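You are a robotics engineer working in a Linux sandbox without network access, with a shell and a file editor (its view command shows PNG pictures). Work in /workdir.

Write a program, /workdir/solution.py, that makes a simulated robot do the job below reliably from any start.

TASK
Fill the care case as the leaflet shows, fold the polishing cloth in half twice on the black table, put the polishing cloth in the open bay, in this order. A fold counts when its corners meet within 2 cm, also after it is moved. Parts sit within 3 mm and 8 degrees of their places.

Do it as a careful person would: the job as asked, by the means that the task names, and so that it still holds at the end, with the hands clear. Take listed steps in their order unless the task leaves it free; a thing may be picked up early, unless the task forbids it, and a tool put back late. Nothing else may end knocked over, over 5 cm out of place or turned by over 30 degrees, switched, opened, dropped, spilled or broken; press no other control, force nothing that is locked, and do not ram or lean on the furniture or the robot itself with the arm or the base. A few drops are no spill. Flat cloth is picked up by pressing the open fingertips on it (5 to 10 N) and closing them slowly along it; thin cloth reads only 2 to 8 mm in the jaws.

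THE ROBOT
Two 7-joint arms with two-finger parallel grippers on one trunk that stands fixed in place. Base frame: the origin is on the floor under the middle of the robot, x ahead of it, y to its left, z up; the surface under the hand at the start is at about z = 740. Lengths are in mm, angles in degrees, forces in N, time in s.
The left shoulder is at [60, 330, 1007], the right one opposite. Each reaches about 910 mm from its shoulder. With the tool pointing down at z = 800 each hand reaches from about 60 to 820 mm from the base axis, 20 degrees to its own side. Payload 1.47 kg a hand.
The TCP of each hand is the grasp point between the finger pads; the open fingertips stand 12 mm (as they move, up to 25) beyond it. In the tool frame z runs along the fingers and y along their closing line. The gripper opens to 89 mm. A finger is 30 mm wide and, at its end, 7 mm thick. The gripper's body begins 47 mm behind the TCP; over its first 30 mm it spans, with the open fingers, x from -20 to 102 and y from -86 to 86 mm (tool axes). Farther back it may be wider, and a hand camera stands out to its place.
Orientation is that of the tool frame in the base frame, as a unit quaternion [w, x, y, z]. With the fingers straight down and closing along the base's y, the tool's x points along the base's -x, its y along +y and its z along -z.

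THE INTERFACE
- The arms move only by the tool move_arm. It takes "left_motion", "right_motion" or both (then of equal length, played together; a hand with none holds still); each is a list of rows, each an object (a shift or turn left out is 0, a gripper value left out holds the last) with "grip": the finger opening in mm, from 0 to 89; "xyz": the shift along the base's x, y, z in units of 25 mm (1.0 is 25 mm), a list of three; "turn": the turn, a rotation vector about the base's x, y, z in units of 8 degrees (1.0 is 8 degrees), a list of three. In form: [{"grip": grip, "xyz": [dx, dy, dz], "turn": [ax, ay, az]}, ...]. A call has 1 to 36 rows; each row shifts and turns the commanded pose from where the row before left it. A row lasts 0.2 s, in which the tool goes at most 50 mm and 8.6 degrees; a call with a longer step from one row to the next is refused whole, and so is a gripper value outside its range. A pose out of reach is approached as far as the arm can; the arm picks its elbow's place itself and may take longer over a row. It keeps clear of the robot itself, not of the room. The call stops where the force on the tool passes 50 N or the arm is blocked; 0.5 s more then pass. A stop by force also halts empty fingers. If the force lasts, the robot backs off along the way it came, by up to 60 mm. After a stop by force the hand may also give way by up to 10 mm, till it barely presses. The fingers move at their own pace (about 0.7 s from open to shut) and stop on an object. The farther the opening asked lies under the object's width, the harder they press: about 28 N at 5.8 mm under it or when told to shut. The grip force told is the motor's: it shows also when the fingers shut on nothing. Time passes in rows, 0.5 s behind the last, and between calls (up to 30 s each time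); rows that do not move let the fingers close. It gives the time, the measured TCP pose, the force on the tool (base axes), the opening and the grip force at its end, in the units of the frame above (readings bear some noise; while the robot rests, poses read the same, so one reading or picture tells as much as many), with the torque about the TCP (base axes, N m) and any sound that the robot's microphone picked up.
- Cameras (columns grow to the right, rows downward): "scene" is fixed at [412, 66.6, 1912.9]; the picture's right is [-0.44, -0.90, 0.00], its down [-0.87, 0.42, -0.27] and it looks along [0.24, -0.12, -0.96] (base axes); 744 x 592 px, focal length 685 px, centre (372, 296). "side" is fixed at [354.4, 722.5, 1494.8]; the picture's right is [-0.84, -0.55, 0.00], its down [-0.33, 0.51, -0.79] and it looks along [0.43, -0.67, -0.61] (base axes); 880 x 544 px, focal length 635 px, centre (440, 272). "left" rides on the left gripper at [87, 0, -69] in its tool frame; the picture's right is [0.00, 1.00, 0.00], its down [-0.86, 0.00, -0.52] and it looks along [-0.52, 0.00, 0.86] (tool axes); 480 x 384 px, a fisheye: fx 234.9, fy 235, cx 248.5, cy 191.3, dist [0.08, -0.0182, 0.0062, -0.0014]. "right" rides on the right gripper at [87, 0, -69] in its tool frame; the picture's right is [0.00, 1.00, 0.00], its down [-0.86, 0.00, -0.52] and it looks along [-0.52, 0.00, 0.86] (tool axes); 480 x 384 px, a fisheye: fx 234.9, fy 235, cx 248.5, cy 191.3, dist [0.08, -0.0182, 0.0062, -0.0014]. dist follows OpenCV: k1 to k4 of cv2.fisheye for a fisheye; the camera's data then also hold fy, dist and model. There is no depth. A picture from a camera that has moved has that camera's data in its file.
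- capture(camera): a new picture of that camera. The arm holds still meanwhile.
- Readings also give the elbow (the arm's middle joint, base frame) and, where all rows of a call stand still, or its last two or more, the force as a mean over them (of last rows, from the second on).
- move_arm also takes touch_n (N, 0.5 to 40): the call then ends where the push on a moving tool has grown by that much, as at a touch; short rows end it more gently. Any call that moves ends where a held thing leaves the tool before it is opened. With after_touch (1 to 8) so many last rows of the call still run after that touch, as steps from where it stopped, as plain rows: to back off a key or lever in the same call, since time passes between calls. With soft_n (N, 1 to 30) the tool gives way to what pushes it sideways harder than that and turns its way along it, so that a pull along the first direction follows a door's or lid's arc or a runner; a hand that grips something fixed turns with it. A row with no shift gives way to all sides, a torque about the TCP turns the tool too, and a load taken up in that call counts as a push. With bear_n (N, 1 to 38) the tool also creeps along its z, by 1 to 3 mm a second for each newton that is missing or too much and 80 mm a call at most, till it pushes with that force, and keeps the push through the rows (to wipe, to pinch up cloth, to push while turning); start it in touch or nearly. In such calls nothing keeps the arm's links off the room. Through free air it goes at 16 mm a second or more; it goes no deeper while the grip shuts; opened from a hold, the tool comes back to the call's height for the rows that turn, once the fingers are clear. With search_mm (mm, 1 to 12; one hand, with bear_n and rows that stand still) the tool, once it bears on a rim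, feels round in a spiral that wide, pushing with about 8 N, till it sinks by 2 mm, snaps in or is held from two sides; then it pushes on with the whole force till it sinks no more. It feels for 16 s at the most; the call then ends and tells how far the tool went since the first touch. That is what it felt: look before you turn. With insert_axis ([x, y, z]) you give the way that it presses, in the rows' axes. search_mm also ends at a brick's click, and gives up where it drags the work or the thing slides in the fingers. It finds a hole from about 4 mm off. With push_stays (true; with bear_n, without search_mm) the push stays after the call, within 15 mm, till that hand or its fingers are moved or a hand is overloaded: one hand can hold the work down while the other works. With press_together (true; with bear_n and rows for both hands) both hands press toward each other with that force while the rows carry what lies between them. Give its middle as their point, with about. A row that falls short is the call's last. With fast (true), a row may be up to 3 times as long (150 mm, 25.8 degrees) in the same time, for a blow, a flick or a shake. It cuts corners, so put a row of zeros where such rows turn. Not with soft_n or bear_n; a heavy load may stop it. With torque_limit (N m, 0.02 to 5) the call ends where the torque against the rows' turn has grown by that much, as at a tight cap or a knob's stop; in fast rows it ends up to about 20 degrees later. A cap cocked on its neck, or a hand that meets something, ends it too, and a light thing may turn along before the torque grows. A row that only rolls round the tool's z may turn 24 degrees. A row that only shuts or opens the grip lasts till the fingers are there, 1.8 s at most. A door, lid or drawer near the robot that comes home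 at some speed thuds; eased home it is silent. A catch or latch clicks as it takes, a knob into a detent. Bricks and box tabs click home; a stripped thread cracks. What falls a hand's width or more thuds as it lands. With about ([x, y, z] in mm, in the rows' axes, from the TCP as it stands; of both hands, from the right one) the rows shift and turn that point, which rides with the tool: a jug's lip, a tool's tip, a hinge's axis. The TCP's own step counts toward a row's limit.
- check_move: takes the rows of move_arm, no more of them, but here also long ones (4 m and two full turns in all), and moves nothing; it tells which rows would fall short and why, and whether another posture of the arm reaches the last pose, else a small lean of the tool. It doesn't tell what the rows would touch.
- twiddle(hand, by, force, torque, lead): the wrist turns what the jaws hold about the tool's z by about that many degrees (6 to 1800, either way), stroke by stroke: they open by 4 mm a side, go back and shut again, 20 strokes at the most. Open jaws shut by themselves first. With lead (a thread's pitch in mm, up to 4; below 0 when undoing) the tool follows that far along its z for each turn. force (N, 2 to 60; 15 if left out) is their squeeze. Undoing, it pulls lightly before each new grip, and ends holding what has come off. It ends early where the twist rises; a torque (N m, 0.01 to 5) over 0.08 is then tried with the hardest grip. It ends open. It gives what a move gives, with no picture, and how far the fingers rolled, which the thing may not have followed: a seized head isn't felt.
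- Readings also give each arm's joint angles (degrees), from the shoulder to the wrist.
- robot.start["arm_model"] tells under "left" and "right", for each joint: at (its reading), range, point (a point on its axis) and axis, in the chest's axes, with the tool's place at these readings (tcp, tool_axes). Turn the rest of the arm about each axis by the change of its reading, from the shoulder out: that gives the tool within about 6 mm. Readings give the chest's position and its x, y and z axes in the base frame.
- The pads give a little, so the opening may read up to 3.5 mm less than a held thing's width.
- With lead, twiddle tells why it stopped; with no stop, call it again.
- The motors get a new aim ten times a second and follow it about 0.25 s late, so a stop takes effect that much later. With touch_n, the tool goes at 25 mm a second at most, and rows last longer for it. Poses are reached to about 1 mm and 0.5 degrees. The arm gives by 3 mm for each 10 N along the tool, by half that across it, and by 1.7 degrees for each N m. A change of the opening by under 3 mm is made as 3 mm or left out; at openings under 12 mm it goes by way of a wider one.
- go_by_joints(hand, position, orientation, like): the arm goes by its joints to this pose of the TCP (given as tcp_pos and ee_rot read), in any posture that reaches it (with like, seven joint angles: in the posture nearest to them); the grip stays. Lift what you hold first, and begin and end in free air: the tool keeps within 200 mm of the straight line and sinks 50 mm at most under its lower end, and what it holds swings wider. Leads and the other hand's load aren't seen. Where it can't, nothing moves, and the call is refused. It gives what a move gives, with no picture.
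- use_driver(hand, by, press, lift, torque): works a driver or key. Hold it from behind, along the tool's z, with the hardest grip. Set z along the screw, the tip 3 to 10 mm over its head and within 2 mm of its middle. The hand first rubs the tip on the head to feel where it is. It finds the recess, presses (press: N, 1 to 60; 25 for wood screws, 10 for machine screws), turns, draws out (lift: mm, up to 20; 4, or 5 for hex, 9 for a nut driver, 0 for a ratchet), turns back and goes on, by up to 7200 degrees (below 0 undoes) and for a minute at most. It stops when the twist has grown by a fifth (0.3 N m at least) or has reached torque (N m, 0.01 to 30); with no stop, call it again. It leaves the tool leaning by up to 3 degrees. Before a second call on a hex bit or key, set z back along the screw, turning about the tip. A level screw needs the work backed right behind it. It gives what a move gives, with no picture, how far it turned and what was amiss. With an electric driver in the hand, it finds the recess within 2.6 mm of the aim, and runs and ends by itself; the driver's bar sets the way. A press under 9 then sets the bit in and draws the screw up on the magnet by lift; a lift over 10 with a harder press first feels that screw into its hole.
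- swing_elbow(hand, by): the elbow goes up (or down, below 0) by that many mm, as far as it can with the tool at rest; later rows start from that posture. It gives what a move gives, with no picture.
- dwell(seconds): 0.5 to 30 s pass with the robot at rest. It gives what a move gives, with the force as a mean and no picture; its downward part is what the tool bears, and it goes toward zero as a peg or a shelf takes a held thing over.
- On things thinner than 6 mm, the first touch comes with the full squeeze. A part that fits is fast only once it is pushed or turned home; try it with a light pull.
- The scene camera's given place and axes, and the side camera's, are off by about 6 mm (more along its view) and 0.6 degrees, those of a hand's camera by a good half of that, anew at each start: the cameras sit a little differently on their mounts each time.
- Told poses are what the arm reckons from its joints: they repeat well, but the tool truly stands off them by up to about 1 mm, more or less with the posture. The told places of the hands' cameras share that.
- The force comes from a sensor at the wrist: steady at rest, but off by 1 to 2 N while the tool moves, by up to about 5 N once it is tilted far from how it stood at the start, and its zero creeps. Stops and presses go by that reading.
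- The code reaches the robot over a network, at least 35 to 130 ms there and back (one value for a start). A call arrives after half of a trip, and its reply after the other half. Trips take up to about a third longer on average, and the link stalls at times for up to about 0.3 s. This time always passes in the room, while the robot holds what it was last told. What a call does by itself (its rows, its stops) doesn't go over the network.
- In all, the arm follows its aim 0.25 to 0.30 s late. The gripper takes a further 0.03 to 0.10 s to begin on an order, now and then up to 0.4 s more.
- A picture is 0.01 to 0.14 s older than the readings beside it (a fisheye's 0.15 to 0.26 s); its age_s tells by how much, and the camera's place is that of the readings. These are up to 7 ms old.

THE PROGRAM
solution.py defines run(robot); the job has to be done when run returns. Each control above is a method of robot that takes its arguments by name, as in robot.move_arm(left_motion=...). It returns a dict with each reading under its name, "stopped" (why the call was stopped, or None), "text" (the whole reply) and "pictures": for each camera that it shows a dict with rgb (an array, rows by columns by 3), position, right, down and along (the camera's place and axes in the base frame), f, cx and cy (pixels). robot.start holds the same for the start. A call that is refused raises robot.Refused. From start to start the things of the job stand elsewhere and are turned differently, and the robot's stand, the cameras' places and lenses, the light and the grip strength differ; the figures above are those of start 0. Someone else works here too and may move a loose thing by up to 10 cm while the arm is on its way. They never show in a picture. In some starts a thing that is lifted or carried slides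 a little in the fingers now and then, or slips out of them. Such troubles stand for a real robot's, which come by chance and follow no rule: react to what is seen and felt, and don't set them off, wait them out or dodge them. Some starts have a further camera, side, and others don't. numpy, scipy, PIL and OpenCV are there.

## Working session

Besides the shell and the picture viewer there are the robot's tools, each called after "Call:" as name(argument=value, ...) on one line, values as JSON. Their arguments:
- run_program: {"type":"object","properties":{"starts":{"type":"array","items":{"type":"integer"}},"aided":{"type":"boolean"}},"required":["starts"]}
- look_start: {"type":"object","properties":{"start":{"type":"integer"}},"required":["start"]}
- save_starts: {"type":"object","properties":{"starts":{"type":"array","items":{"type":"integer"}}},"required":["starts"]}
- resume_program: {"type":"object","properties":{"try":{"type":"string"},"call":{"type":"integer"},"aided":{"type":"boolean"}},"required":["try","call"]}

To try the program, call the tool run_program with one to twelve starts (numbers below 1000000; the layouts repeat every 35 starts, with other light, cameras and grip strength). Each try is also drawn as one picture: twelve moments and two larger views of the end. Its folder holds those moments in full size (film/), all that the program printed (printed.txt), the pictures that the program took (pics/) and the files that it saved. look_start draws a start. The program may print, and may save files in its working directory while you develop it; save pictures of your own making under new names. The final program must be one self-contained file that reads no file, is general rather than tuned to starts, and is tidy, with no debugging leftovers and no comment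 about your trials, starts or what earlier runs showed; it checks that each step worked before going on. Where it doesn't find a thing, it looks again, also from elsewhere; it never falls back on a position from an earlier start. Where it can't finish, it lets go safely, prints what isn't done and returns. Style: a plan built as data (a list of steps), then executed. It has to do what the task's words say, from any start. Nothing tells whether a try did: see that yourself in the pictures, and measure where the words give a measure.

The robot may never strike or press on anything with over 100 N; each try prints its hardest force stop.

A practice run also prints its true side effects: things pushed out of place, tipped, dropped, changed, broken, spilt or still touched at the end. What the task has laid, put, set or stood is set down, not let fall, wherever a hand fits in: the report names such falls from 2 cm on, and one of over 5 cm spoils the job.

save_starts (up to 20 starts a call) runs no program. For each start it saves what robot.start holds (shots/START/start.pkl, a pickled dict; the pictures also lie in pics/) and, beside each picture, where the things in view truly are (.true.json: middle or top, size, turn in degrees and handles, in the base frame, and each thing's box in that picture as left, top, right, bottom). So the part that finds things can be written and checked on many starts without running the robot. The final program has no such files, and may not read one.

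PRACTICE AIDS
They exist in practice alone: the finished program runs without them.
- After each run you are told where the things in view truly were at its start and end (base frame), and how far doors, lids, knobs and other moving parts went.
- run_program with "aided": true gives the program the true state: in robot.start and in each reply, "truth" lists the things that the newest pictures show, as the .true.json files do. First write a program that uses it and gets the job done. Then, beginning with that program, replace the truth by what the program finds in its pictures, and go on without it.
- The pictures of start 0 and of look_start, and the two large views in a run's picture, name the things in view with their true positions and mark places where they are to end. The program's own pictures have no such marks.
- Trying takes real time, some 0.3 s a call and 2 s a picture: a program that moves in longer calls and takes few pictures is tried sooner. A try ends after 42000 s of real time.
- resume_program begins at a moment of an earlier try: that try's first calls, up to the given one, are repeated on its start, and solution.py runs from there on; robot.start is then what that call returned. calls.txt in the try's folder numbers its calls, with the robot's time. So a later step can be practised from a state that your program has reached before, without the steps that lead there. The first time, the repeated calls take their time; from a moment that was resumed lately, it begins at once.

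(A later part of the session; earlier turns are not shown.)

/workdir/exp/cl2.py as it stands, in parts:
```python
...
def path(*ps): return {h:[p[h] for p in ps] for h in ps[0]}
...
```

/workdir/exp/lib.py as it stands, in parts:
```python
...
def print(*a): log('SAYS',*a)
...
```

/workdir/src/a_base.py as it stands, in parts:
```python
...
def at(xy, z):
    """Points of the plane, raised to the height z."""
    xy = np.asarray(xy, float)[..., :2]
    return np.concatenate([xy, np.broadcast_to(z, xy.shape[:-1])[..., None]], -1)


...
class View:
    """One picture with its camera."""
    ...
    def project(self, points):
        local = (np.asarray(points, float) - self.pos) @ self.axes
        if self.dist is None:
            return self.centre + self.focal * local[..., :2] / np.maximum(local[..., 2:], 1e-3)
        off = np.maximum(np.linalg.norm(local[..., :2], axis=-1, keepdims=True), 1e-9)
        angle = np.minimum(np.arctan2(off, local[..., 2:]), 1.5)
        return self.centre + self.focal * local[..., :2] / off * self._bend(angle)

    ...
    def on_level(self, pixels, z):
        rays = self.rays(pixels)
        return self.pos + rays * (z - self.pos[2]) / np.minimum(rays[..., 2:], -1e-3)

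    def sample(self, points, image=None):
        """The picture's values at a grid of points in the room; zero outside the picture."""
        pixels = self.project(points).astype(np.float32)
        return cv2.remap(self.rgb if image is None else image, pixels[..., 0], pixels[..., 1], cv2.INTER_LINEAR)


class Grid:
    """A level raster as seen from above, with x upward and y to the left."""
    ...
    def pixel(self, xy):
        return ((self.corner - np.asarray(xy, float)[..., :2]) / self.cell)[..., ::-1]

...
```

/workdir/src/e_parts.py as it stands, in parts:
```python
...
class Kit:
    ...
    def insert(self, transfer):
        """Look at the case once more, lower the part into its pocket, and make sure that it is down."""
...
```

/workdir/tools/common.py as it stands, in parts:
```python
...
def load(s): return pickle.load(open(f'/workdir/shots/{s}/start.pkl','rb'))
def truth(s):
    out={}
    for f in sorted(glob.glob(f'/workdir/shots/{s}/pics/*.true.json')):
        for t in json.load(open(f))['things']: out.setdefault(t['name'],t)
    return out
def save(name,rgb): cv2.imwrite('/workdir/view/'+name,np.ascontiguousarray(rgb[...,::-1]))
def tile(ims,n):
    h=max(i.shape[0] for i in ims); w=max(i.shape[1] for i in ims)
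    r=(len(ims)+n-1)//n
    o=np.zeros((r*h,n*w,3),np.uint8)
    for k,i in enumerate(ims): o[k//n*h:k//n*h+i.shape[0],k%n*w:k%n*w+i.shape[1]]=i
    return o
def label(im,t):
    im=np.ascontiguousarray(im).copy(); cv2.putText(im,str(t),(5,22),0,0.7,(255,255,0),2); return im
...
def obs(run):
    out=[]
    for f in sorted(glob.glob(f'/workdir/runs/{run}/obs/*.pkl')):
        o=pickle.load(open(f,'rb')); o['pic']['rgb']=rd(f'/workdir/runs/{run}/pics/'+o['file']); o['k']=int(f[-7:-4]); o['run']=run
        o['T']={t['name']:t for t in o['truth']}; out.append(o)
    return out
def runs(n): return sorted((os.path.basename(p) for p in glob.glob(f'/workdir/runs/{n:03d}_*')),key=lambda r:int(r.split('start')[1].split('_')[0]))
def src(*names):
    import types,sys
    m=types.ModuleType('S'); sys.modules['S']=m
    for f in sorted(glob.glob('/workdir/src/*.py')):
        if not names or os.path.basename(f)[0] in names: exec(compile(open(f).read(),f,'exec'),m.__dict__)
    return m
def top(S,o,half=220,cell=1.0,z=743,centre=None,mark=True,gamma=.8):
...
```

```bash
cd /workdir; cat src/c_sight.py src/d_bench.py src/g_plan.py
```

```text
# ---------------------------------------------------------------- seeing the room

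TABLE_Z, FLOOR_Z, INSERT_Z, RIM_Z = 740.0, 748.0, 766.0, 780.0
CASE_HALF = np.array([108.0, 166.0])
CASE_WALL, DIVIDER_Y, BAY_Y, POCKET_PLAY = 8.0, 40.0, -61.0, 0.6
LEAFLET_HALF, LEAFLET_HEIGHT, LEAFLET_DEPTH = 220.0, 265.0, 195.0


@dataclass(frozen=True)
class Frame:
    """A place on the table and the bearing of its own x axis."""
    xy: np.ndarray
    yaw: float

    @property
    def axes(self):
        return np.array([heading(self.yaw), heading(self.yaw + 90.0)])

    def to_room(self, local):
        local = np.asarray(local, float)
        return np.concatenate([self.xy + local[..., :2] @ self.axes, local[..., 2:]], -1)

    def to_local(self, points):
        points = np.asarray(points, float)
        return np.concatenate([(points[..., :2] - self.xy) @ self.axes.T, points[..., 2:]], -1)

    def outside(self, points, half):
        """How far points lie outside a rectangle about this frame; below zero inside it."""
        beyond = np.abs(self.to_local(points)[..., :2]) - half
        return np.linalg.norm(np.maximum(beyond, 0.0), axis=-1) + np.minimum(beyond.max(-1), 0.0)


@dataclass
class Room:
    """The table's edges, the foot line of the standing leaflet, and the case."""
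    near: float
    right: float
    left: float
    leaflet: Frame = None
    case: Frame = None

    def grid(self, cell):
        return Grid([self.near + 300.0, (self.left + self.right) / 2], np.array([340.0, 660.0]), cell)

    def inside(self, xy):
        """How far points are from the nearest of the table's near and side edges."""
        return np.minimum(xy[..., 0] - self.near, np.minimum(xy[..., 1] - self.right, self.left - xy[..., 1]))

    def off_leaflet(self, points):
        """How far points are from the leaflet, whose face leans back from its foot."""
        if self.leaflet is None:
            return np.full(points.shape[:-1], 999.0)
        deep, side, z = np.moveaxis(self.leaflet.to_local(points), -1, 0)
        front = (z - TABLE_Z) * LEAFLET_DEPTH / 2 / LEAFLET_HEIGHT - deep
        return np.max([front, np.abs(side) - LEAFLET_HALF, z - TABLE_Z - LEAFLET_HEIGHT], 0)

    def free(self, xy, margin=0.0):
        """Where the bare table top is."""
        return ((self.inside(xy) > margin) & (self.case.outside(xy, CASE_HALF) > margin)
                & (self.off_leaflet(at(xy, TABLE_Z)) > margin))

    def support(self, xy, part):
        """The height of what a part at this place rests on."""
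        local = self.case.to_local(xy)
        if self.case.outside(xy, CASE_HALF) > 0.0:
            return TABLE_Z
        return FLOOR_Z if local[1] < DIVIDER_Y or norm(local - part.pocket) < 4.0 else INSERT_Z


def tinted(view):
    """The picture in multiples of the table's colour, which takes out the light and the camera's cast."""
    colours = view.sample(at(Grid([620.0, 0.0], np.array([300.0, 640.0]), 8.0).xy, TABLE_Z)).reshape(-1, 3)
    dull = (colours[:, 1] > 20) & (colours[:, 1] < 110) & (colours[:, 0] < 1.3 * colours[:, 1])
    table = np.median(colours[dull], 0) if dull.sum() > 50 else [54.0, 49.0, 42.0]
    return (view.rgb / table).astype(np.float32)


def colour_masks(colours):
    red, green, blue = np.moveaxis(cv2.GaussianBlur(colours, (0, 0), 0.8) + 0.02, -1, 0)
    ruddy, warm = red / green, green / blue
    return {"table": (green > 0.45) & (green < 1.6) & (ruddy < 1.15) & (warm < 1.2),
            "paper": (green > 1.7) & (ruddy < 1.18) & (warm < 1.3),
            "wood": (green > 0.8) & (ruddy > 1.18) & (ruddy < 1.56) & (warm > 1.3),
            "insert": (red > 0.6) & (ruddy > 1.5) & (warm < 1.35),
            "cloth": (red > 1.0) & (ruddy > 1.56) & (warm > 1.45)}


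def disc(radius):
    return cv2.getStructuringElement(cv2.MORPH_ELLIPSE, (2 * int(radius) + 1,) * 2)


def outlines(mask, grid, close=0.0, trim=0.0):
    """The outer outlines of a mask's patches in the room, counterclockwise and largest first."""
    mask = cv2.morphologyEx(mask.astype(np.uint8), cv2.MORPH_CLOSE, disc(close / grid.cell))
    mask = cv2.morphologyEx(mask, cv2.MORPH_OPEN, disc(trim / grid.cell))
    found = cv2.findContours(mask, cv2.RETR_EXTERNAL, cv2.CHAIN_APPROX_NONE)[0]
    return [grid.place(c[:, 0]) for c in sorted(found, key=cv2.contourArea, reverse=True)]


def area(outline):
    return cv2.contourArea(outline.astype(np.float32))


def box_around(outline):
    """The smallest rectangle around an outline, as a frame and its half sizes."""
    centre, size, yaw = cv2.minAreaRect(outline.astype(np.float32))
    return Frame(np.array(centre), yaw), np.array(size) / 2


def find_room(view):
    """The table and the leaflet, as seen by a camera that overlooks them."""
    grid = Grid([600.0, 0.0], np.array([520.0, 840.0]), 4.0)
    masks = colour_masks(view.sample(at(grid.xy, TABLE_Z), tinted(view)))
    steps = (masks["table"][:-4] & masks["wood"][4:]).sum(1) * (grid.xy[2:-2, 0, 0] < 560.0)
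    near = grid.xy[np.argmax(ndimage.uniform_filter1d(steps, 3)) + 2, 0, 0]
    tops = outlines(masks["table"] & (grid.xy[..., 0] > near), grid, close=8.0, trim=12.0)
    if steps.max() * grid.cell < 300.0 or not tops:
        raise Trouble("the table's edge is not in view")
    sides = np.concatenate([top[:, 1] for top in tops if area(top) >= 0.1 * area(tops[0])])
    return Room(near, sides.min(), sides.max(), find_leaflet(masks["paper"], grid, near))


def find_leaflet(paper, grid, near):
    """The middle of the line at which the leaflet's paper rises from the table, or None."""
    paper = cv2.morphologyEx(cv2.morphologyEx(paper.astype(np.uint8), cv2.MORPH_CLOSE, disc(2)), cv2.MORPH_OPEN, disc(6))
    starts = grid.xy[:-1][(paper[:-1] > paper[1:])]
    starts = starts[(starts[:, 0] > near + 300.0) & (starts[:, 0] < near + 620.0)]
    lines = [(yaw, starts[np.abs((starts - start) @ heading(yaw)) < 6.0]) for yaw in range(-24, 25) for start in starts[::8]]
    yaw, foot = max(lines, key=lambda line: len(line[1]), default=(0.0, []))
    if len(foot) * grid.cell < 200.0:
        return None
    middle = np.median(foot, 0)
    foot = foot[np.linalg.norm(foot - middle, axis=1) < 1.2 * LEAFLET_HALF]
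    return Frame((foot[np.argmin(foot[:, 1])] + foot[np.argmax(foot[:, 1])]) / 2, float(yaw))


def find_case(view, room):
    """Roughly where the case is; its y axis points from the open bay to the red insert."""
    grid = Grid([room.near + 330.0, 0.0], np.array([330.0, 800.0]), 3.0)
    masks = colour_masks(view.sample(at(grid.xy, RIM_Z), tinted(view)))
    on_table = (room.inside(grid.xy) > 20.0) & (room.off_leaflet(at(grid.xy, TABLE_Z)) > -20.0)
    for outline in outlines((masks["wood"] | masks["insert"]) & on_table, grid, close=6.0, trim=9.0)[:3]:
        frame, half = box_around(outline)
        frame = Frame(frame.xy, frame.yaw + 90.0 * (half[0] > half[1]))
        insert = frame.to_local(grid.xy[masks["insert"] & (frame.outside(grid.xy, CASE_HALF) < 0.0)])
        if np.abs(np.sort(half) - CASE_HALF).max() < 16.0 and len(insert) > 300:
            return Frame(frame.xy, wrap(frame.yaw + 180.0 * (np.median(insert[:, 1]) < 0.0)))
    return None


def edge_pixels(view, image, points, normals, reach):
    """Along each normal, the pixel where the image rises most steeply, and how steeply."""
    offsets = np.linspace(-1.3 * reach, 1.3 * reach, 41)
    probes = points[:, None] + normals[:, None] * offsets[:, None]
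    slopes = ndimage.gaussian_filter1d(view.sample(probes, image), 0.5 / (offsets[1] - offsets[0]) + 0.5, order=1)
    best = np.argmax(slopes[:, 4:-4], 1) + 4
    rows = np.arange(len(points))
    return view.project(probes[rows, best]), slopes[rows, best] / (offsets[1] - offsets[0])


def case_edges(parts):
    """Points on the edges of the rim and of these parts' pockets, with normals toward the wood or the insert."""
    ways = [heading(a) for a in range(0, 360, 90)]
    edges = []

    def straight(centre, half, z, inward, kind):
        for way in ways:
            for share in np.linspace(-0.85, 0.85, 12):
                xy = centre + half * (way + share * across(way))
                edges.append([*xy, z, *(-way if inward else way), 0.0, kind])

    inner = CASE_HALF - CASE_WALL
    low = DIVIDER_Y + CASE_WALL / 2
    straight(np.zeros(2), CASE_HALF - 0.4, RIM_Z, True, 0)
    straight(np.array([0.0, (inner[1] + low) / 2]), np.array([inner[0], (inner[1] - low) / 2]) - 0.2, RIM_Z, False, 0)
    for part in parts:
        half = part.half + POCKET_PLAY
        if part.long:
            straight(part.pocket, half, INSERT_Z, False, 1)
        else:
            edges += [[*(part.pocket + half * heading(a)), INSERT_Z, *heading(a), 0.0, 1] for a in range(0, 360, 15)]
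    edges = np.array(edges)
    return edges[:, :3], edges[:, 3:6], edges[:, 6] > 0


def slide_to_insert(view, case):
    """The case's frame, shifted to where its red insert shows in a near picture."""
    grid = Grid([0.0, 100.0], np.array([170.0, 130.0]), 2.0)
    red = colour_masks(view.sample(case.to_room(at(grid.xy, INSERT_Z + 6.0)), tinted(view)))["insert"]
    cover = cv2.boxFilter(red.astype(np.float32), -1, (57, 99), borderType=cv2.BORDER_CONSTANT)
    best = grid.xy[cover >= 0.99 * cover.max()].mean(0)
    return Frame(case.to_room(best - [0.0, 101.0]), case.yaw)


def fit_case(views, case, missing, calibrate=False):
    """Fit the case's edges in hand pictures. Returns its frame, the camera's true mounting and the share seen."""
    points, normals, on_insert = case_edges(missing)
    pictures = [tinted(view) for view in views]
    looseness = np.array([3.0] * 3 + [0.35] * 3) * (1.0 if calibrate else 1e-3)

    def placed(state):
        frame = Frame(state[:2], state[2])
        return frame.to_room(points), at(normals[:, :2] @ frame.axes, 0.0)

    def misses(state, seen, spread):
        spots, ways = placed(state)
        off = np.concatenate([((view.remounted(state[3:]).on_level(pixels, spots[:, 2:]) - spots) * ways).sum(1)[clear]
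                              for view, (pixels, clear) in zip(views, seen)])
        return np.concatenate([np.arctan(off / spread / 2.0) * 2.0 * spread, state[3:] / looseness])

    state = np.concatenate([case.xy, [case.yaw], np.zeros(6)])
    for reach in (10.0, 7.0, 4.0, 2.0, 2.0):
        seen = []
        for view, colours in zip(views, pictures):
            wood, red = (edge_pixels(view.remounted(state[3:]), image, *placed(state), reach)
                         for image in (colours[..., 1].copy(), colours[..., 0] - colours[..., 1]))
            seen.append((np.where(on_insert[:, None], red[0], wood[0]), np.where(on_insert, red[1] > 0.04, wood[1] > 0.1)))
        fit = least_squares(misses, state, args=(seen, reach / 5.0))
        state = fit.x
    return Frame(state[:2], state[2]), state[3:], np.sum(np.abs(fit.fun[:-6]) < 0.6) / len(points) / len(views)


def find_cloth(view, room, level=TABLE_Z + 3.0, cell=1.0):
    """The outline of the cloth, and whether all of it is in the picture."""
    grid = room.grid(cell)
    colours = view.sample(at(grid.xy, level), tinted(view))
    on_table = room.inside(grid.xy) > 4.0
    patches = outlines(colour_masks(colours)["cloth"] & on_table, grid, close=3.0, trim=2.0)
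    if not patches or area(patches[0]) < 4000.0:
        return None, False
    surely = np.zeros(grid.shape, np.uint8)
    cv2.fillPoly(surely, [np.round(grid.pixel(patches[0])).astype(np.int32)], 1)
    redness = colours[..., 0] - colours[..., 2]
    reach = disc(3.0 / cell + 1)
    fringe = (cv2.dilate(surely, reach) > 0) & (redness > np.maximum(0.5 * cv2.dilate(redness, reach), 0.4))
    outline = outlines(fringe | (cv2.erode(surely, reach) > 0), grid, close=2.0)[0]
    return outline, bool(view.shows(at(outline, level)).all())


@dataclass(frozen=True)
class Corner:
    """A point of the cloth's outline, the way it points, and how much it looks like one of the cloth's own corners."""
    xy: np.ndarray
    out: np.ndarray
    score: float
    along: int


def evenly(outline):
    """The outline, smoothed, with a point on each millimetre."""
    ring = ndimage.gaussian_filter1d(outline, 1.5, axis=0, mode="wrap")
    ring = np.vstack([ring, ring[:1]])
    gone = np.concatenate([[0.0], np.cumsum(np.linalg.norm(np.diff(ring, axis=0), axis=1))])
    return np.stack([np.interp(np.arange(gone[-1]), gone, ring[:, k]) for k in (0, 1)], -1)


def fitted_line(points):
    middle = points.mean(0)
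    way = np.linalg.svd(points - middle, full_matrices=False)[2][0]
    return middle, way * np.sign(way @ (points[-1] - points[0]))


def cloth_corners(view, outline):
    """The outline's points; an own corner is square and sharp, has straight edges and lies in one even layer."""
    ring = evenly(outline)
    shade = np.log(cv2.GaussianBlur(tinted(view)[..., :2].sum(-1), (0, 0), 0.7) + 0.1)
    back, on = ring - np.roll(ring, 14, 0), np.roll(ring, -14, 0) - ring
    bend = np.degrees(np.arctan2(back[:, 0] * on[:, 1] - back[:, 1] * on[:, 0], (back * on).sum(1)))
    corners = []
    for i in np.flatnonzero((bend == ndimage.maximum_filter1d(bend, 25, mode="wrap")) & (bend > 30.0)):
        sides = [np.take(ring, i + way * np.arange(5, 330), 0, mode="wrap") for way in (-1, 1)]
        lines = [fitted_line(side[:26]) for side in sides]
        angle = np.degrees(np.arccos(np.clip(lines[0][1] @ lines[1][1], -1.0, 1.0)))
        if not 20.0 < angle < 150.0:
            continue
        strays = [np.abs((side - p) @ across(way)) > 2.0 + 0.08 * np.arange(len(side)) for side, (p, way) in zip(sides, lines)]
        runs = tuple(5.0 + np.argmax(np.append(stray, True)) for stray in strays)
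        tip = np.linalg.solve([across(way) for _, way in lines], [p @ across(way) for p, way in lines])
        wedge = tip + np.stack(np.meshgrid(*[np.arange(5.0, 50.0, 2.0)] * 2), -1) @ np.array([way for _, way in lines])
        within = np.add.outer(*[np.arange(5.0, 50.0, 2.0)] * 2) < 62.0
        shades = view.sample(at(wedge, TABLE_Z + 3.0), shade)[within]
        blunt, uneven = norm(tip - ring[i]), np.subtract(*np.percentile(shades, [97, 3]))
        score = (max(np.exp(-((angle - 90.0) / 25.0) ** 2), 0.35 * (angle < 90.0)) * np.prod(np.minimum(runs, 80.0) / 80.0) ** 0.6
                 * np.exp(-max(blunt - 3.5, 0.0) / 4.0) * np.exp(-max(uneven - 0.1, 0.0) / 0.35))
        corners.append(Corner(ring[i] + unit(tip - ring[i]) * min(blunt, 2.0), -unit(lines[0][1] + lines[1][1]), score, i))
    return sorted((c for c in corners if view.shows(at(c.xy, TABLE_Z))), key=lambda corner: -corner.score)


# ---------------------------------------------------------------- the work place

INSERT_MIDDLE = np.array([0.0, 100.0, INSERT_Z])
CLEAR_Z = 865.0


def rim_points(case):
    """Points along the upper edges of the case's walls and of the divider."""
    edges = [np.linspace([-CASE_HALF[0], y], [CASE_HALF[0], y], 50) for y in DIVIDER_Y + np.array([-0.5, 0.5]) * CASE_WALL]
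    for half in (CASE_HALF, CASE_HALF - CASE_WALL):
        corners = half * [[1, 1], [-1, 1], [-1, -1], [1, -1], [1, 1]]
        edges += [np.linspace(a, b, 70) for a, b in itertools.pairwise(corners)]
    return case.to_room(at(np.concatenate(edges), RIM_Z))


def heap_points(outline):
    """Points over a heap of cloth with this outline, which rises toward its middle."""
    if outline is None:
        return np.zeros((0, 3))
    grid = Grid(box_around(outline)[0].xy, 320.0, 10.0)
    inside = cv2.fillPoly(np.zeros(grid.shape, np.uint8), [np.round(grid.pixel(outline)).astype(np.int32)], 1)
    depth = cv2.distanceTransform(inside, cv2.DIST_L2, 3) * grid.cell
    return at(grid.xy, TABLE_Z + np.minimum(1.3 * depth, 58.0))[inside > 0]


class Bench:
    """The robot at the table: what it knows of the room, and ways for the hands that keep clear of it."""

    def __init__(self, robot):
        self.body = Body(robot)
        self.room = None
        self.things = {}
        self.seated = []
        self.scene_error = np.zeros(3)

    @property
    def missing(self):
        return [part for part in PARTS if part not in self.seated]

    def overlook(self):
        self.body.park()
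        view = self.body.look("scene")
        view.pos -= self.scene_error
        return view

    def find_case(self):
        """Find the case, and with it how the right hand's camera truly sits on its mount."""
        body = self.body
        view = self.overlook()
        room = find_room(view)
        room.case = rough = find_case(view, room)
        if rough is None:
            raise Trouble("the case is not in view")
        body.mount["right"] = np.zeros(6)
        target = rough.to_room(INSERT_MIDDLE)
        views = [body.look_from("right", body.viewpoint("right", target, 270.0))]
        near = slide_to_insert(views[0], rough)
        target = near.to_room(INSERT_MIDDLE)
        for turn, distance in ((100.0, 240.0), (0.0, 215.0), (-100.0, 240.0)):
            views.append(body.look_from("right", body.viewpoint("right", target, distance,
                                                                body.outward("right", target) + turn)))
        case, mount, seen = fit_case(views, near, self.missing, calibrate=True)
        if seen < 0.35:
            raise Trouble("the case's edges do not fit its pictures")
        shift = case.xy - rough.xy
        room.near += shift[0]
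        room.leaflet = room.leaflet and Frame(room.leaflet.xy + shift, room.leaflet.yaw)
        self.scene_error -= at(shift, 0.0)
        body.mount["right"], self.room = mount, room
        self.note_case(case)

    def note_case(self, case):
        self.room.case, self.things["case"] = case, rim_points(case)
        for part in self.seated:
            self.things[part] = part.seated(case).to_room(part.skin)

    def follow_case(self, view, least_shift=0.0):
        """Fit the case in a picture of the right hand's; false if it is no longer about where it was."""
        before = self.room.case
        case, _, seen = fit_case([view], before, self.missing)
        if seen > 0.25 and norm(case.to_room(INSERT_MIDDLE) - before.to_room(INSERT_MIDDLE)) >= least_shift:
            self.note_case(case)
        return seen > 0.25

    def check_case(self):
        """Look at the case with the empty right hand, as it slides easily."""
        pose = self.body.viewpoint("right", self.room.case.to_room(INSERT_MIDDLE), 240.0)
        self.fly("right", pose, OPEN, rest=1)
        if not self.follow_case(self.body.look("right")):
            self.find_case()

    def clearance(self, pose, gap, but=()):
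        """How near a hand at this pose comes to the leaflet or to any thing on the table."""
        points = np.concatenate([p for name, p in self.things.items() if name not in but])
        return min(hand_clearance(pose, gap, points), self.room.off_leaflet(hand_points(pose, gap)).min() - 15.0)

    def stances(self, hand, tip, yaws, gap, most_lean=30):
        """The poses that set both fingertips down about a place, the least awkward first.

        The hand leans only about its closing line, so that both fingers stay equally low.
        """
        out = self.body.outward(hand, tip)
        choices = sorted((rank * 4.0 + abs(lean) + abs(wrap(yaw - out)) / 40.0, out + wrap(yaw - out), lean)
                         for rank, yaw in yaws for lean in range(-most_lean, most_lean + 1, 3))
        for _, yaw, lean in choices:
            pose = Pose.by_tip(tip, yaw, lean * heading(yaw), gap).raised(15.0 * np.sin(np.radians(abs(lean))))
            if (self.body.reaches(hand, pose) and self.body.spans(hand, pose.raised(25.0))
                    and self.clearance(pose, gap) > 3.0):
                yield pose

    def is_clear(self, way, gap):
        return all(self.clearance(a.toward(b, share), gap) > 8.0 for a, b in itertools.pairwise(way)
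                   for share in np.linspace(0.05, 0.95, 16))

    def fly(self, hand, pose, gap, rest=0):
        """Take an empty hand to a pose above the things; by way of a safe height unless it is close by."""
        body = self.body
        here = body.aim[hand]
        way = [pose]
        if norm(here.pos[:2] - pose.pos[:2]) > 60.0 or not self.is_clear([here, pose], OPEN):
            start, end = (body.lifted(hand, p, max(CLEAR_Z - p.tip()[2], 0.0)) for p in (here, pose))
            ways = [[start, start.toward(end, 0.5).shifted([-bow, 0.0, 0.0]), end] for bow in (0.0, 70.0, 140.0)]
            way = next((w for w in ways if self.is_clear(w, OPEN)), ways[0]) + way
        body.move({hand: way}, grip=gap, rest=rest)

    def approach(self, poses, gap, height=CLEAR_Z):
        """Bring the hands over these poses at a safe height, then straight down to just above them."""
        body = self.body
        body.rise(poses, height)
        body.move({h: [body.lifted(h, p, height - p.tip()[2]), p.raised(25.0)] for h, p in poses.items()}, grip=gap)
        body.move({h: p.raised(4.0) for h, p in poses.items()}, speed=80.0)
        for hand, pose in poses.items():
            body.trim(hand, pose.raised(4.0), 1.5)


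# ---------------------------------------------------------------- the plan

@dataclass(frozen=True)
class Step:
    """Work is done until the check holds, so many times at most. Failing that, the plan goes back to an earlier step."""
    name: str
    work: callable
    check: callable
    tries: int
    let_go: callable
    back_to: str = None


def make_plan(robot):
    bench = Bench(robot)
    kit, cloth = Kit(bench), Cloth(bench)
    return bench, [
        Step("find the case", bench.find_case, lambda: bench.room is not None, 3, kit.let_go),
        Step("find the parts", kit.take_stock, lambda: bool(kit.places), 2, kit.let_go),
        *(Step(f"seat the {part.name}", partial(kit.advance, part), partial(kit.is_seated, part), 12, kit.let_go)
          for part in PARTS)]


def attempt(action, step):
    """The action's result; after a trouble the hands let go, and the result is false."""
    try:
        return action()
    except Trouble as trouble:
        print(f"{step.name}: {trouble}")
    for _ in range(2):
        try:
            step.let_go()
            break
        except Trouble as trouble:
            print(f"{step.name}, letting go: {trouble}")
    return False


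def carry_out(step):
    for _ in range(step.tries):
        if attempt(step.check, step):
            return True
        attempt(step.work, step)
    return attempt(step.check, step)


def execute(plan, returns=3):
    """Carry out the steps in their order. Returns those that are not done."""
    names, i = [step.name for step in plan], 0
    while i < len(plan):
        if carry_out(plan[i]):
            i += 1
        elif plan[i].back_to and returns:
            i, returns = names.index(plan[i].back_to), returns - 1
        else:
            break
    return names[i:]


def run(robot):
    bench, plan = make_plan(robot)
    left_over = execute(plan)
    bench.body.park()
    print("Not done: " + "; ".join(left_over) if left_over else "All done.")
```

```bash
cd /workdir; cat exp/lib.py exp/e9.py; cat tools/common.py tools/show.py tools/sum.sh
```

```text
import time, sys, os, pickle, traceback, json
LOG=open('log.txt','w'); T0=time.time()
START=int(os.getcwd().split('start')[-1].split('_')[0]) if 'start' in os.getcwd() else 0
def log(*a): print(*a,file=LOG,flush=True)
def r0(a,n=0): return np.round(np.asarray(a,float),n).astype(int if n==0 else float).tolist()
_Body=Body
class Body(_Body):
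    k=0
    def T(s,name): return [t for t in s.truth if t['name']==name][0]
    def __init__(s,robot):
        if 'arm_model' not in robot.start:
            robot.start['arm_model']={h:{'point':[np.array([60.,SIDE[h]*330,0])]} for h in HANDS}
        super().__init__(robot); s.truth=robot.start.get('truth',[]); s.verbose=True
    def note(s,r):
        if 'truth' in r: s.truth=list({t['name']:t for t in s.truth+r['truth']}.values())
    def corners(s): return np.array(s.T('polishing cloth')['own_corners'])
    def cl(s):
        try: t=s.T('polishing cloth'); return f"{r0(t['own_corners'])} {t['lies_open']}"
        except Exception: return ''
    def send(s,rows,**kw):
        st=super().send(rows,**kw); n=s.now; s.note(n)
        extra=[l for l in n['text'].split('\n') if not l.startswith(('left_','right_','time','chest')) and 'allow a turn' not in l]
        who=[f.name for f in traceback.extract_stack()[:-1] if f.name not in('move','set_grip','_play','<genexpr>','g','press','rub','carry_both')][-1]
        log(f"  [{n['time']:.1f} r{time.time()-T0:.0f}] {who}",*[f"{h[0]} {r0(n[h+'_tcp_pos'],1)} y{s.measured(h).yaw:.0f} l{norm(s.measured(h).lean):.0f} F{n[h+'_force']} g{n[h+'_finger_gap']} J{r0(n[h+'_joint angles'])}".replace(', ',',') for h in rows],' '.join(extra)[:170],s.cl() if s.verbose else '')
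        return st
    def look(s,camera,tag=''):
        r=s.robot.capture(camera=camera); s.note(r); s.k+=1
        p=r['pictures'][camera]
        tag=tag or [f.name for f in traceback.extract_stack()[:-1] if f.name not in('look_from','g')][-1]
        os.makedirs('obs',exist_ok=True)
        pickle.dump(dict(pic={k:v for k,v in p.items() if k!='rgb'},file=sorted(f for f in os.listdir('pics') if f.endswith(camera+'.png'))[-1],cam=camera,tag=tag,truth=s.truth,now={k:v for k,v in s.now.items() if k not in('pictures','truth','text','arm_model')},mount=s.mount.get(camera)),open(f'obs/{s.k:03d}.pkl','wb'))
        log(f'  pic {s.k} {camera} {tag}')
        v=View(p)
        return v.remounted(s.mount[camera]) if camera in HANDS else v
def yaw_for(B,h,xy,close_dir,prefer=None):
    if prefer is None: prefer=B.outward(h,xy)
    return prefer+wrap(bearing(close_dir)+90-prefer,180)
def home(h): return Pose(np.array([400.,SIDE[h]*450,960.]),SIDE[h]*20)
SIZES={'groove wash bottle':(34,98),'stylus drops vial':(22,60),'bubble level':(42,32),'singles adapter':(38,38),'tip putty pot':(28,40),'groove brush':(26,38)}
def clear_parts(B,ylim=400):
    tb=B.T('black table')['top']; h='left'; lim=ylim
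    spots=[np.array([tb[0]-325+k*70,tb[1]+y]) for y in (600,520) for k in range(4)]
    for n,(d,ht) in list(SIZES.items())*2:
        try: t=B.T(n)
        except IndexError: continue
        if t['centre'][1]>lim or t['centre'][2]<740: continue
        if t.get('tilt',0)>20: ht=30
        yaw=yaw_for(B,h,t['centre'],across(heading(t['yaw']))) if 'brush' in n else B.outward(h,t['centre'])
        g=B.reaching(h,at(t['centre'],740+max(ht-45,8)),yaw,d)
        try:
            B.move({h:[B.reaching(h,g.tip()+[0,0,110],yaw),g]},speed=240,grip=d+25); B.set_grip(h,[d-6])
            free=[p for p in spots if all(norm(p-u['centre'][:2])>62 for u in B.truth if u['name'] in SIZES)]
            q=replace(g,pos=at(free[0],g.pos[2]+2))
            B.move({h:[B.reaching(h,g.tip()+[0,0,110],yaw),q.at_height(880),q]},speed=240)
        except Trouble as e: log('clear',n,e)
        B.set_grip(h,[d+20]); B.move({h:B.reaching(h,at(B.aim[h].pos,880),B.aim[h].yaw)},speed=240); B.look('scene','cleared')
TN=['groove wash bottle','stylus drops vial','bubble level','singles adapter','tip putty pot','groove brush']
def wrapm(cls,name,after):
    f=getattr(cls,name)
    def g(s,*a,**k):
        r=f(s,*a,**k); after(s,r,*a); return r
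    g.__name__=name; setattr(cls,name,g)
_print=print
def log(*a): _print(*a,file=LOG,flush=True)
def print(*a): log('SAYS',*a)
_run=globals().get('run')
def run(robot):
    try: experiment(Body(robot)) if 'experiment' in globals() else _run(robot)
    except Exception: log('ERROR',traceback.format_exc()); _print('ERROR')
def spread_(B):
    c=B.corners(); return r0([norm(c[i]-c[j]) for i,j in ((0,1),(1,2),(2,3),(3,0),(0,2),(1,3))])
def which(B,k):
    if k is None: return None
    d=np.linalg.norm(B.corners()[:,:2]-k.xy,axis=1); return f"c{d.argmin()}/{d.min():.0f}/s{k.score:.2f}"
def wrapm(cls,name,after):
    f=getattr(cls,name)
    def g(s,*a,**k):
        r=f(s,*a,**k); after(s,r,*a); return r
    g.__name__=name; setattr(cls,name,g)
wrapm(Cloth,'choose_corners',lambda s,r:log('CHOSE',which(s.body,r[0]),which(s.body,r[1])))
wrapm(Cloth,'find_second',lambda s,r,*a:log('SECOND',which(s.body,r)))
wrapm(Cloth,'pinch',lambda s,r,p,*a:log('PINCH',[(s.body.gap(h),round(p[h].yaw),round(norm(p[h].lean))) for h in p]))
wrapm(Cloth,'hang_and_lay',lambda s,r,t:log('LAY',s.smoothings[0],r0(norm(s.held_at[0]-s.held_at[1])),r0(list(t.values()))))
wrapm(Cloth,'smooth',lambda s,r,t:log('SMOOTH'))
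wrapm(Cloth,'survey',lambda s,r,*a:log('SEEN',r0(r.sides),round(r.cover,2),'true',spread_(s.body),s.body.T('polishing cloth')['lies_open']))
STARTS=[1,4,5,7,6,8,12,20,13,16,17,0]
def attempt(C,f):
    try: f(); return True
    except Trouble as e: log('TROUBLE',e); C.let_go(); return False
def experiment(B):
    global CORNER_YAWS,OVER_EDGE,BACK_UP
    k=STARTS.index(START)
    if k%2: CORNER_YAWS=[(0,90.),(0,-90.),(1,70.),(1,-70.),(1,110.),(1,-110.),(4,0.),(4,180.)]; BACK_UP=True
    OVER_EDGE=(k//2+k)%2==0
    log('VAR along' if k%2 else 'VAR across','edge' if OVER_EDGE else 'shallow')
    W=Bench.__new__(Bench); W.body=B; W.things={}
    W.find_case(); c=B.T('care case'); log('CASE',r0(W.room.case.xy-c['centre'][:2],1),r0(wrap(W.room.case.yaw-c['yaw']),1),'near',r0(W.room.near-B.T('black table')['top'][0]+355),r0(B.mount['right'],2))
    B.park(); B.look('scene'); B.verbose=False; clear_parts(B,Cloth(W).middle[1]+250); B.verbose=True
    C=Cloth(W)
    for i in range(9):
        if C.lies_flat(): break
        attempt(C,C.open_out)
    else: log('NOT FLAT'); return
    log('FLAT after',i)
    if not attempt(C,C.fold): return
    log('HALVED',C.lies_halved()); attempt(C,C.turn); log('TURNED',C.lies_lengthwise())
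    if not attempt(C,C.fold): return
    log('QUARTERED',C.lies_quartered())
    attempt(C,C.stow); log('INBAY',C.lies_in_bay()); B.park(); B.look('side','end')
import pickle, json, glob, os, numpy as np, cv2
def load(s): return pickle.load(open(f'/workdir/shots/{s}/start.pkl','rb'))
def truth(s):
    out={}
    for f in sorted(glob.glob(f'/workdir/shots/{s}/pics/*.true.json')):
        for t in json.load(open(f))['things']: out.setdefault(t['name'],t)
    return out
def save(name,rgb): cv2.imwrite('/workdir/view/'+name,np.ascontiguousarray(rgb[...,::-1]))
def tile(ims,n):
    h=max(i.shape[0] for i in ims); w=max(i.shape[1] for i in ims)
    r=(len(ims)+n-1)//n
    o=np.zeros((r*h,n*w,3),np.uint8)
    for k,i in enumerate(ims): o[k//n*h:k//n*h+i.shape[0],k%n*w:k%n*w+i.shape[1]]=i
    return o
def label(im,t):
    im=np.ascontiguousarray(im).copy(); cv2.putText(im,str(t),(5,22),0,0.7,(255,255,0),2); return im
def pics(run,pat='*'):
    return sorted(f for f in glob.glob(f'/workdir/runs/{run}/pics/{pat}.png'))
def rd(f): return cv2.imread(f)[...,::-1].copy()
def pic(f):
    p=json.load(open(f[:-4]+'.json')); p['rgb']=rd(f); return p
def zoom(im,k): return cv2.resize(im,None,fx=k,fy=k,interpolation=cv2.INTER_CUBIC if k>1 else cv2.INTER_AREA)
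def nm(f): return os.path.basename(f)[:-4]
def obs(run):
    out=[]
    for f in sorted(glob.glob(f'/workdir/runs/{run}/obs/*.pkl')):
        o=pickle.load(open(f,'rb')); o['pic']['rgb']=rd(f'/workdir/runs/{run}/pics/'+o['file']); o['k']=int(f[-7:-4]); o['run']=run
        o['T']={t['name']:t for t in o['truth']}; out.append(o)
    return out
def runs(n): return sorted((os.path.basename(p) for p in glob.glob(f'/workdir/runs/{n:03d}_*')),key=lambda r:int(r.split('start')[1].split('_')[0]))
def src(*names):
    import types,sys
    m=types.ModuleType('S'); sys.modules['S']=m
    for f in sorted(glob.glob('/workdir/src/*.py')):
        if not names or os.path.basename(f)[0] in names: exec(compile(open(f).read(),f,'exec'),m.__dict__)
    return m
def top(S,o,half=220,cell=1.0,z=743,centre=None,mark=True,gamma=.8):
    v=S.View(o['pic']); c=o['T'].get('polishing cloth')
    if o.get('mount') is not None: v=v.remounted(o['mount'])
    g=S.Grid(centre if centre is not None else c['centre'],half,cell)
    im=v.sample(S.at(g.xy,z)); im=((im/255.)**gamma*255).astype(np.uint8)
    if mark and c:
        for i,p in enumerate(c['own_corners']):
            u=g.pixel(v.on_level(v.project(p),z)).astype(int); cv2.circle(im,tuple(u.tolist()),4,(0,255,255),1); cv2.putText(im,str(i),tuple((u+5).tolist()),0,.4,(0,255,255))
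    return label(im,f"{o['run'].split('start')[1]}:{o['k']} {o['tag']}")
import sys; sys.path.insert(0,'/workdir/tools')
from common import *
S=src('a')
def cropc(o,half=190,size=400):
    v=S.View(o['pic']); im=o['pic']['rgb']
    if o['cam'] in('left','right'): im=im[:, 48:432]; return label(cv2.resize(im,(size,size)),f"{o['k']} {o['tag']}")
    c=np.array(o['T']['polishing cloth']['centre']); p=v.project(c); k=v.focal[0]/np.linalg.norm(c-v.pos)*half
    M=np.array([[size/2/k,0,size/2-p[0]*size/2/k],[0,size/2/k,size/2-p[1]*size/2/k]])
    return label(((cv2.warpAffine(im,M,(size,size),flags=cv2.INTER_CUBIC)/255.)**.8*255).astype(np.uint8),f"{o['run'].split('start')[1]}:{o['k']} {o['tag']}")
if __name__=='__main__':
    n=int(sys.argv[1]); sel=sys.argv[2:] ; ims=[]
    for r in runs(n):
        for o in obs(r):
            if not sel or o['tag'] in sel or o['cam']+':'+o['tag'] in sel: ims.append(cropc(o,size=int(os.environ.get('SZ',400)),half=int(os.environ.get('HALF',190))))
    save('a.png',tile(ims,int(os.environ.get('N',3))))
#!/bin/bash
# sum.sh RUN [pattern] : capitalised log lines per start
P='^[A-Z]{3}|Trouble|Error|^clear|^  after'; [ -n "$2" ] && P="$2"
for d in $(ls -d /workdir/runs/$(printf %03d $1)_* | sort -t t -k3 -n); do echo "== ${d##*start}"; grep -hE "$P" $d/log.txt | grep -v "^STRETCH\|^SIDES\|raise" | cut -c1-${W:-130}; done
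```

```bash
cd /workdir; ls runs | sed 's/_start.*//' | uniq -c | tr '\n' ' '; ls runs/015_start1; python3 -c "
import sys; sys.path.insert(0,'tools')
from common import *
import json
print(json.dumps(truth(0)['polishing cloth']))
S=src('a')
ims=[]
for s in range(35):
    st=load(s); p=st['pictures']['scene']; v=S.View(p); c=truth(s)['polishing cloth']
    g=S.Grid(c['centre'],170,1.4)
    im=v.sample(S.at(g.xy,750)); im=((im/255.)**.8*255).astype(np.uint8)
    for i,p in enumerate(c['own_corners']):
        u=g.pixel(v.on_level(v.project(p),750)).astype(int); cv2.circle(im,tuple(u.tolist()),4,(0,255,255),1); cv2.putText(im,str(i)+':%d'%(p[2]-740),tuple((u+5).tolist()),0,.35,(0,255,255))
    ims.append(label(im,s))
save('a.png',tile(ims,7))
"
```

```text
      1 003       4 004       8 005      12 006       1 007       1 008      12 009      12 010       1 011      12 012       1 013      12 014      12 015       1 016       1 017      12 018      12 019 calls.txt
film
film.png
log.txt
obs
pics
printed.txt
solution.py
{"name": "polishing cloth", "centre": [684.0, 67.0, 761.0], "corners": [[824.0, 16.0, 746.0], [621.0, 167.0, 766.0], [610.0, 63.0, 743.0], [750.0, -39.0, 752.0]], "top_z": 798.0, "own_corners": [[615.0, 151.0, 741.0], [677.0, 60.0, 741.0], [824.0, 16.0, 746.0], [610.0, 63.0, 743.0]], "lies_open": 0.24, "box": [169, 211, 269, 285]}
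```

View /workdir/view/a.png

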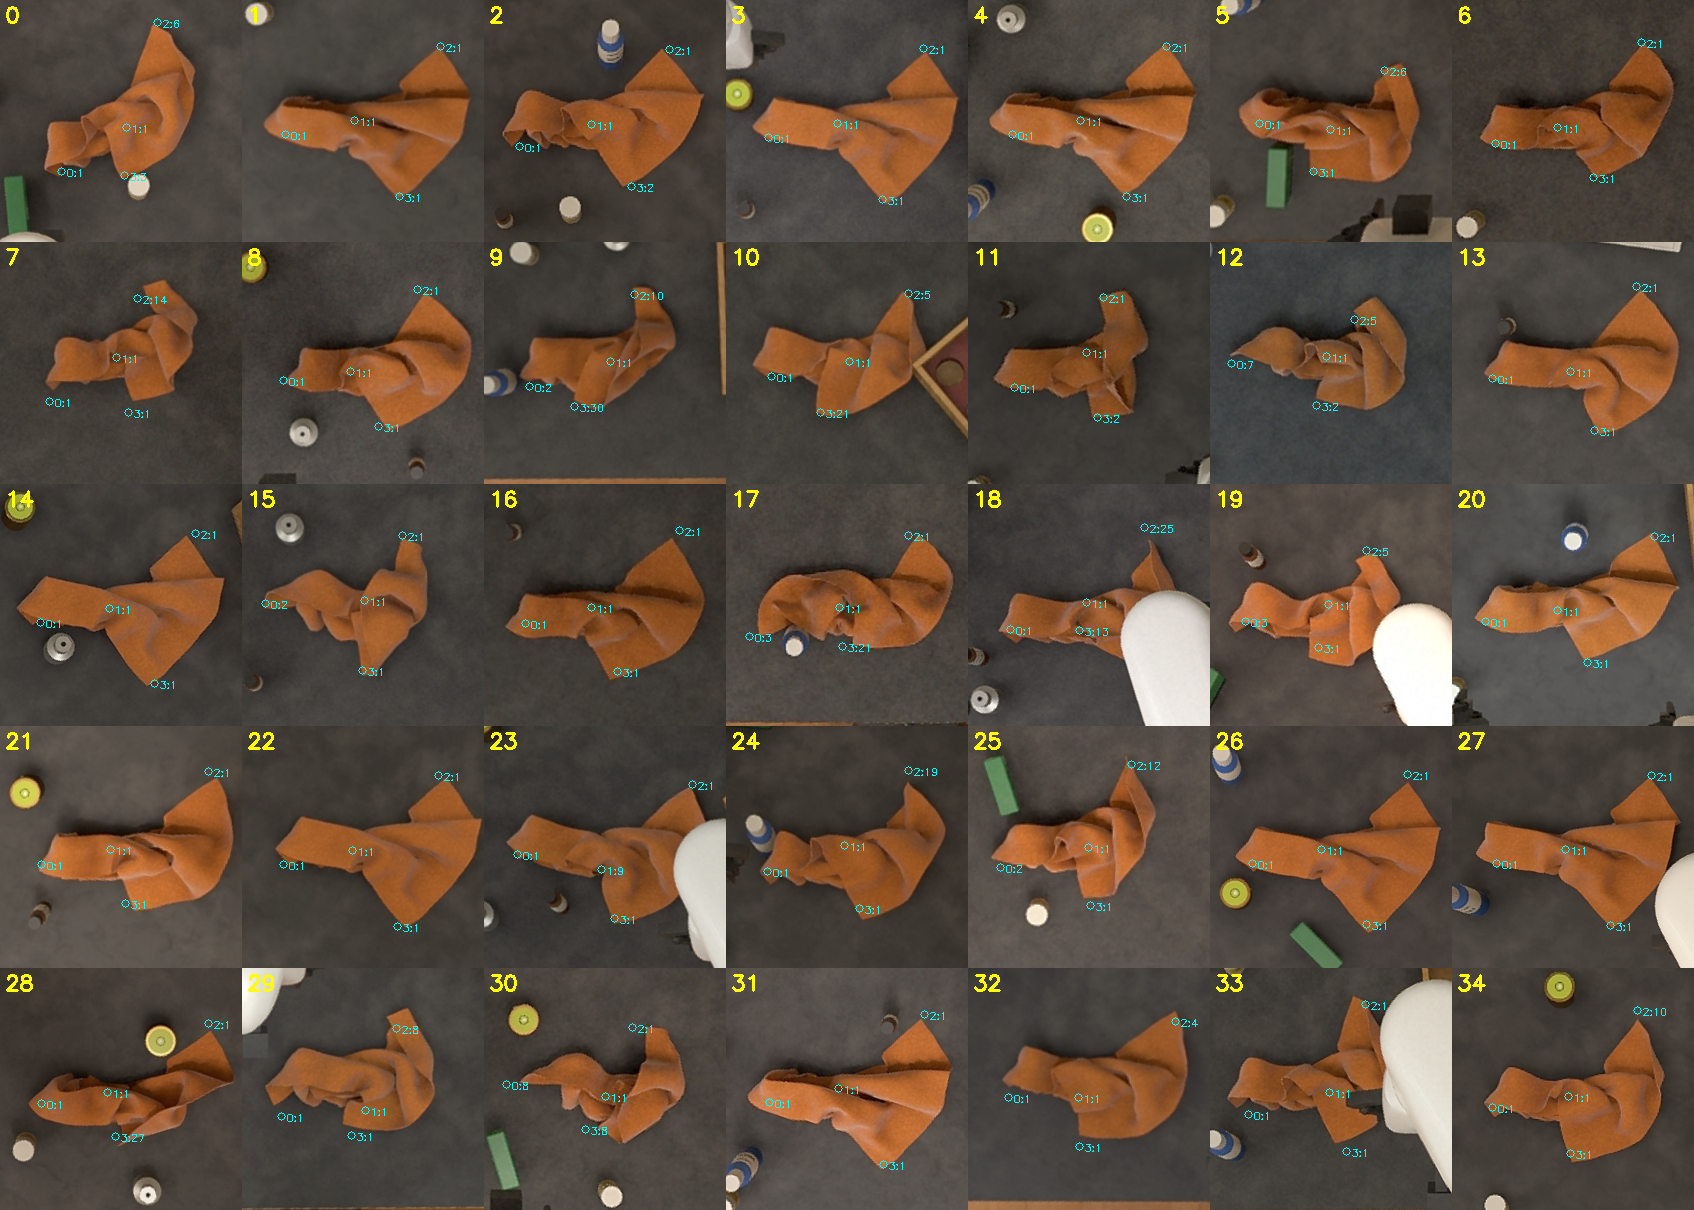

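```bash
cd /workdir; python3 -c "
import sys; sys.path.insert(0,'tools')
from common import *
S=src('a')
rs=runs(15)
for name,sel in (('a.png',rs[:6]),('b.png',rs[6:])):
  ims=[]
  for r in sel:
    row=[top(S,o,half=230,cell=2.4) for o in obs(r) if o['tag'] in('survey','find_second')][:10]
    row+= [np.zeros_like(row[0])]*(10-len(row)); ims+=row
  save(name,tile(ims,10))
"; W=110 tools/sum.sh 15 'CHOSE|SECOND|PINCH|LAY|TROUBLE|FLAT|VAR|SMOOTH' | head -120
```

```text
== 0
VAR along edge
CHOSE c0/66/s0.25 c3/3/s0.51
PINCH [(4.4, -39, 0)]
SECOND c3/3/s0.80
PINCH [(2.4, -73, 9)]
LAY -1.0 177 [90, -90]
CHOSE c0/54/s0.40 c2/2/s1.00
PINCH [(4.1, 51, 0)]
SECOND c2/2/s0.93
PINCH [(1.7, 41, 9)]
LAY 1.0 248 [90, -90]
CHOSE c3/3/s0.41 None
PINCH [(2.4, 75, 0)]
SECOND c2/2/s0.83
PINCH [(2.0, -50, 0)]
LAY -1.0 186 [90, -90]
SMOOTH
CHOSE c0/2/s0.87 None
PINCH [(2.0, -44, 0)]
SECOND None
SECOND None
CHOSE c2/3/s0.98 c3/46/s0.15
TROUBLE an arm fell short of its aim
    except Trouble as e: log('TROUBLE',e); C.let_go(); return False
== 1
VAR across edge
CHOSE c3/1/s0.61 c2/0/s0.96
PINCH [(1.9, -6, 0)]
SECOND c2/1/s0.81
TROUBLE the fingers closed without the cloth
CHOSE c2/2/s0.99 c3/72/s0.41
PINCH [(2.4, 17, 0)]
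SECOND None
SECOND c3/78/s0.22
PINCH [(3.1, 27, 0)]
LAY -1.0 258 [-180, -180]
CHOSE c0/38/s0.90 None
PINCH [(2.4, -60, 0)]
SECOND None
SECOND c1/62/s0.15
PINCH [(3.1, -7, 15)]
LAY 1.0 196 [0, 0]
CHOSE c1/75/s0.28 None
PINCH [(1.9, -68, 6)]
SECOND None
SECOND c0/106/s0.17
PINCH [(3.6, 0, 0)]
LAY -1.0 215 [0, -180]
CHOSE c2/3/s0.95 None
PINCH [(2.4, 45, 0)]
SECOND None
SECOND None
CHOSE c0/3/s0.12 None
PINCH [(2.4, -75, 0)]
SECOND None
TROUBLE an arm fell short of its aim
CHOSE c1/59/s0.41 c2/77/s0.20
PINCH [(1.9, -2, 6)]
SECOND c2/68/s0.13
PINCH [(2.9, -94, 0)]
LAY -1.0 201 [0, 0]
CHOSE c3/15/s0.01 None
PINCH [(1.9, -39, 0)]
SECOND c2/49/s0.13
PINCH [(2.9, -104, 6)]
LAY 1.0 183 [0, 0]
CHOSE c0/1/s1.00 None
PINCH [(1.9, -21, 0)]
SECOND c2/38/s0.44
PINCH [(1.9, -22, 12)]
LAY 1.0 357 [-180, -20]
NOT FLAT
== 4
VAR along shallow
CHOSE c3/1/s0.68 c2/2/s0.96
PINCH [(2.4, 85, 0)]
SECOND c2/1/s0.73
TROUBLE the fingers closed without the cloth
CHOSE c3/71/s0.63 c2/2/s0.70
PINCH [(2.4, -53, 0)]
SECOND c2/2/s0.64
PINCH [(2.0, -35, 0)]
LAY -1.0 300 [90, -90]
CHOSE c1/2/s0.94 None
PINCH [(2.4, -86, 0)]
SECOND c2/4/s0.57
PINCH [(2.0, 26, 0)]
LAY 1.0 244 [90, -90]
SMOOTH
FLAT after 4
PINCH [(3.6, -88, 0), (2.4, 92, 0)]
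PINCH [(4.1, 82, 0), (12.0, -98, 3)]
PINCH [(6.4, -93, 0)]
== 5
VAR across shallow
CHOSE c0/30/s0.30 c3/2/s0.59
PINCH [(6.7, 86, 0)]
SECOND c3/1/s0.78
PINCH [(2.3, 71, 9)]
LAY -1.0 198 [0, 90]
CHOSE c1/67/s0.57 c2/2/s0.97
PINCH [(2.3, 53, 0)]
SECOND c2/2/s0.91
PINCH [(2.1, -23, 0)]
LAY 1.0 178 [0, 0]
CHOSE c0/31/s0.34 c3/2/s0.92
PINCH [(2.7, 129, 0)]
SECOND c3/1/s0.83
PINCH [(1.3, 29, 0)]
LAY -1.0 199 [0, -180]
CHOSE c1/76/s0.30 c2/2/s1.00
TROUBLE the fingers closed without the cloth
CHOSE c2/1/s1.00 c3/2/s0.97
PINCH [(2.3, -38, 0)]
SECOND c3/2/s0.91
PINCH [(1.7, -71, 0)]
LAY 1.0 222 [0, 0]
SMOOTH
SMOOTHTraceback (most recent call last):
  File "<string>", line 10, in <module>
    row+= [np.zeros_like(row[0])]*(10-len(row)); ims+=row
                         ~~~^^^
IndexError: list index out of range
```

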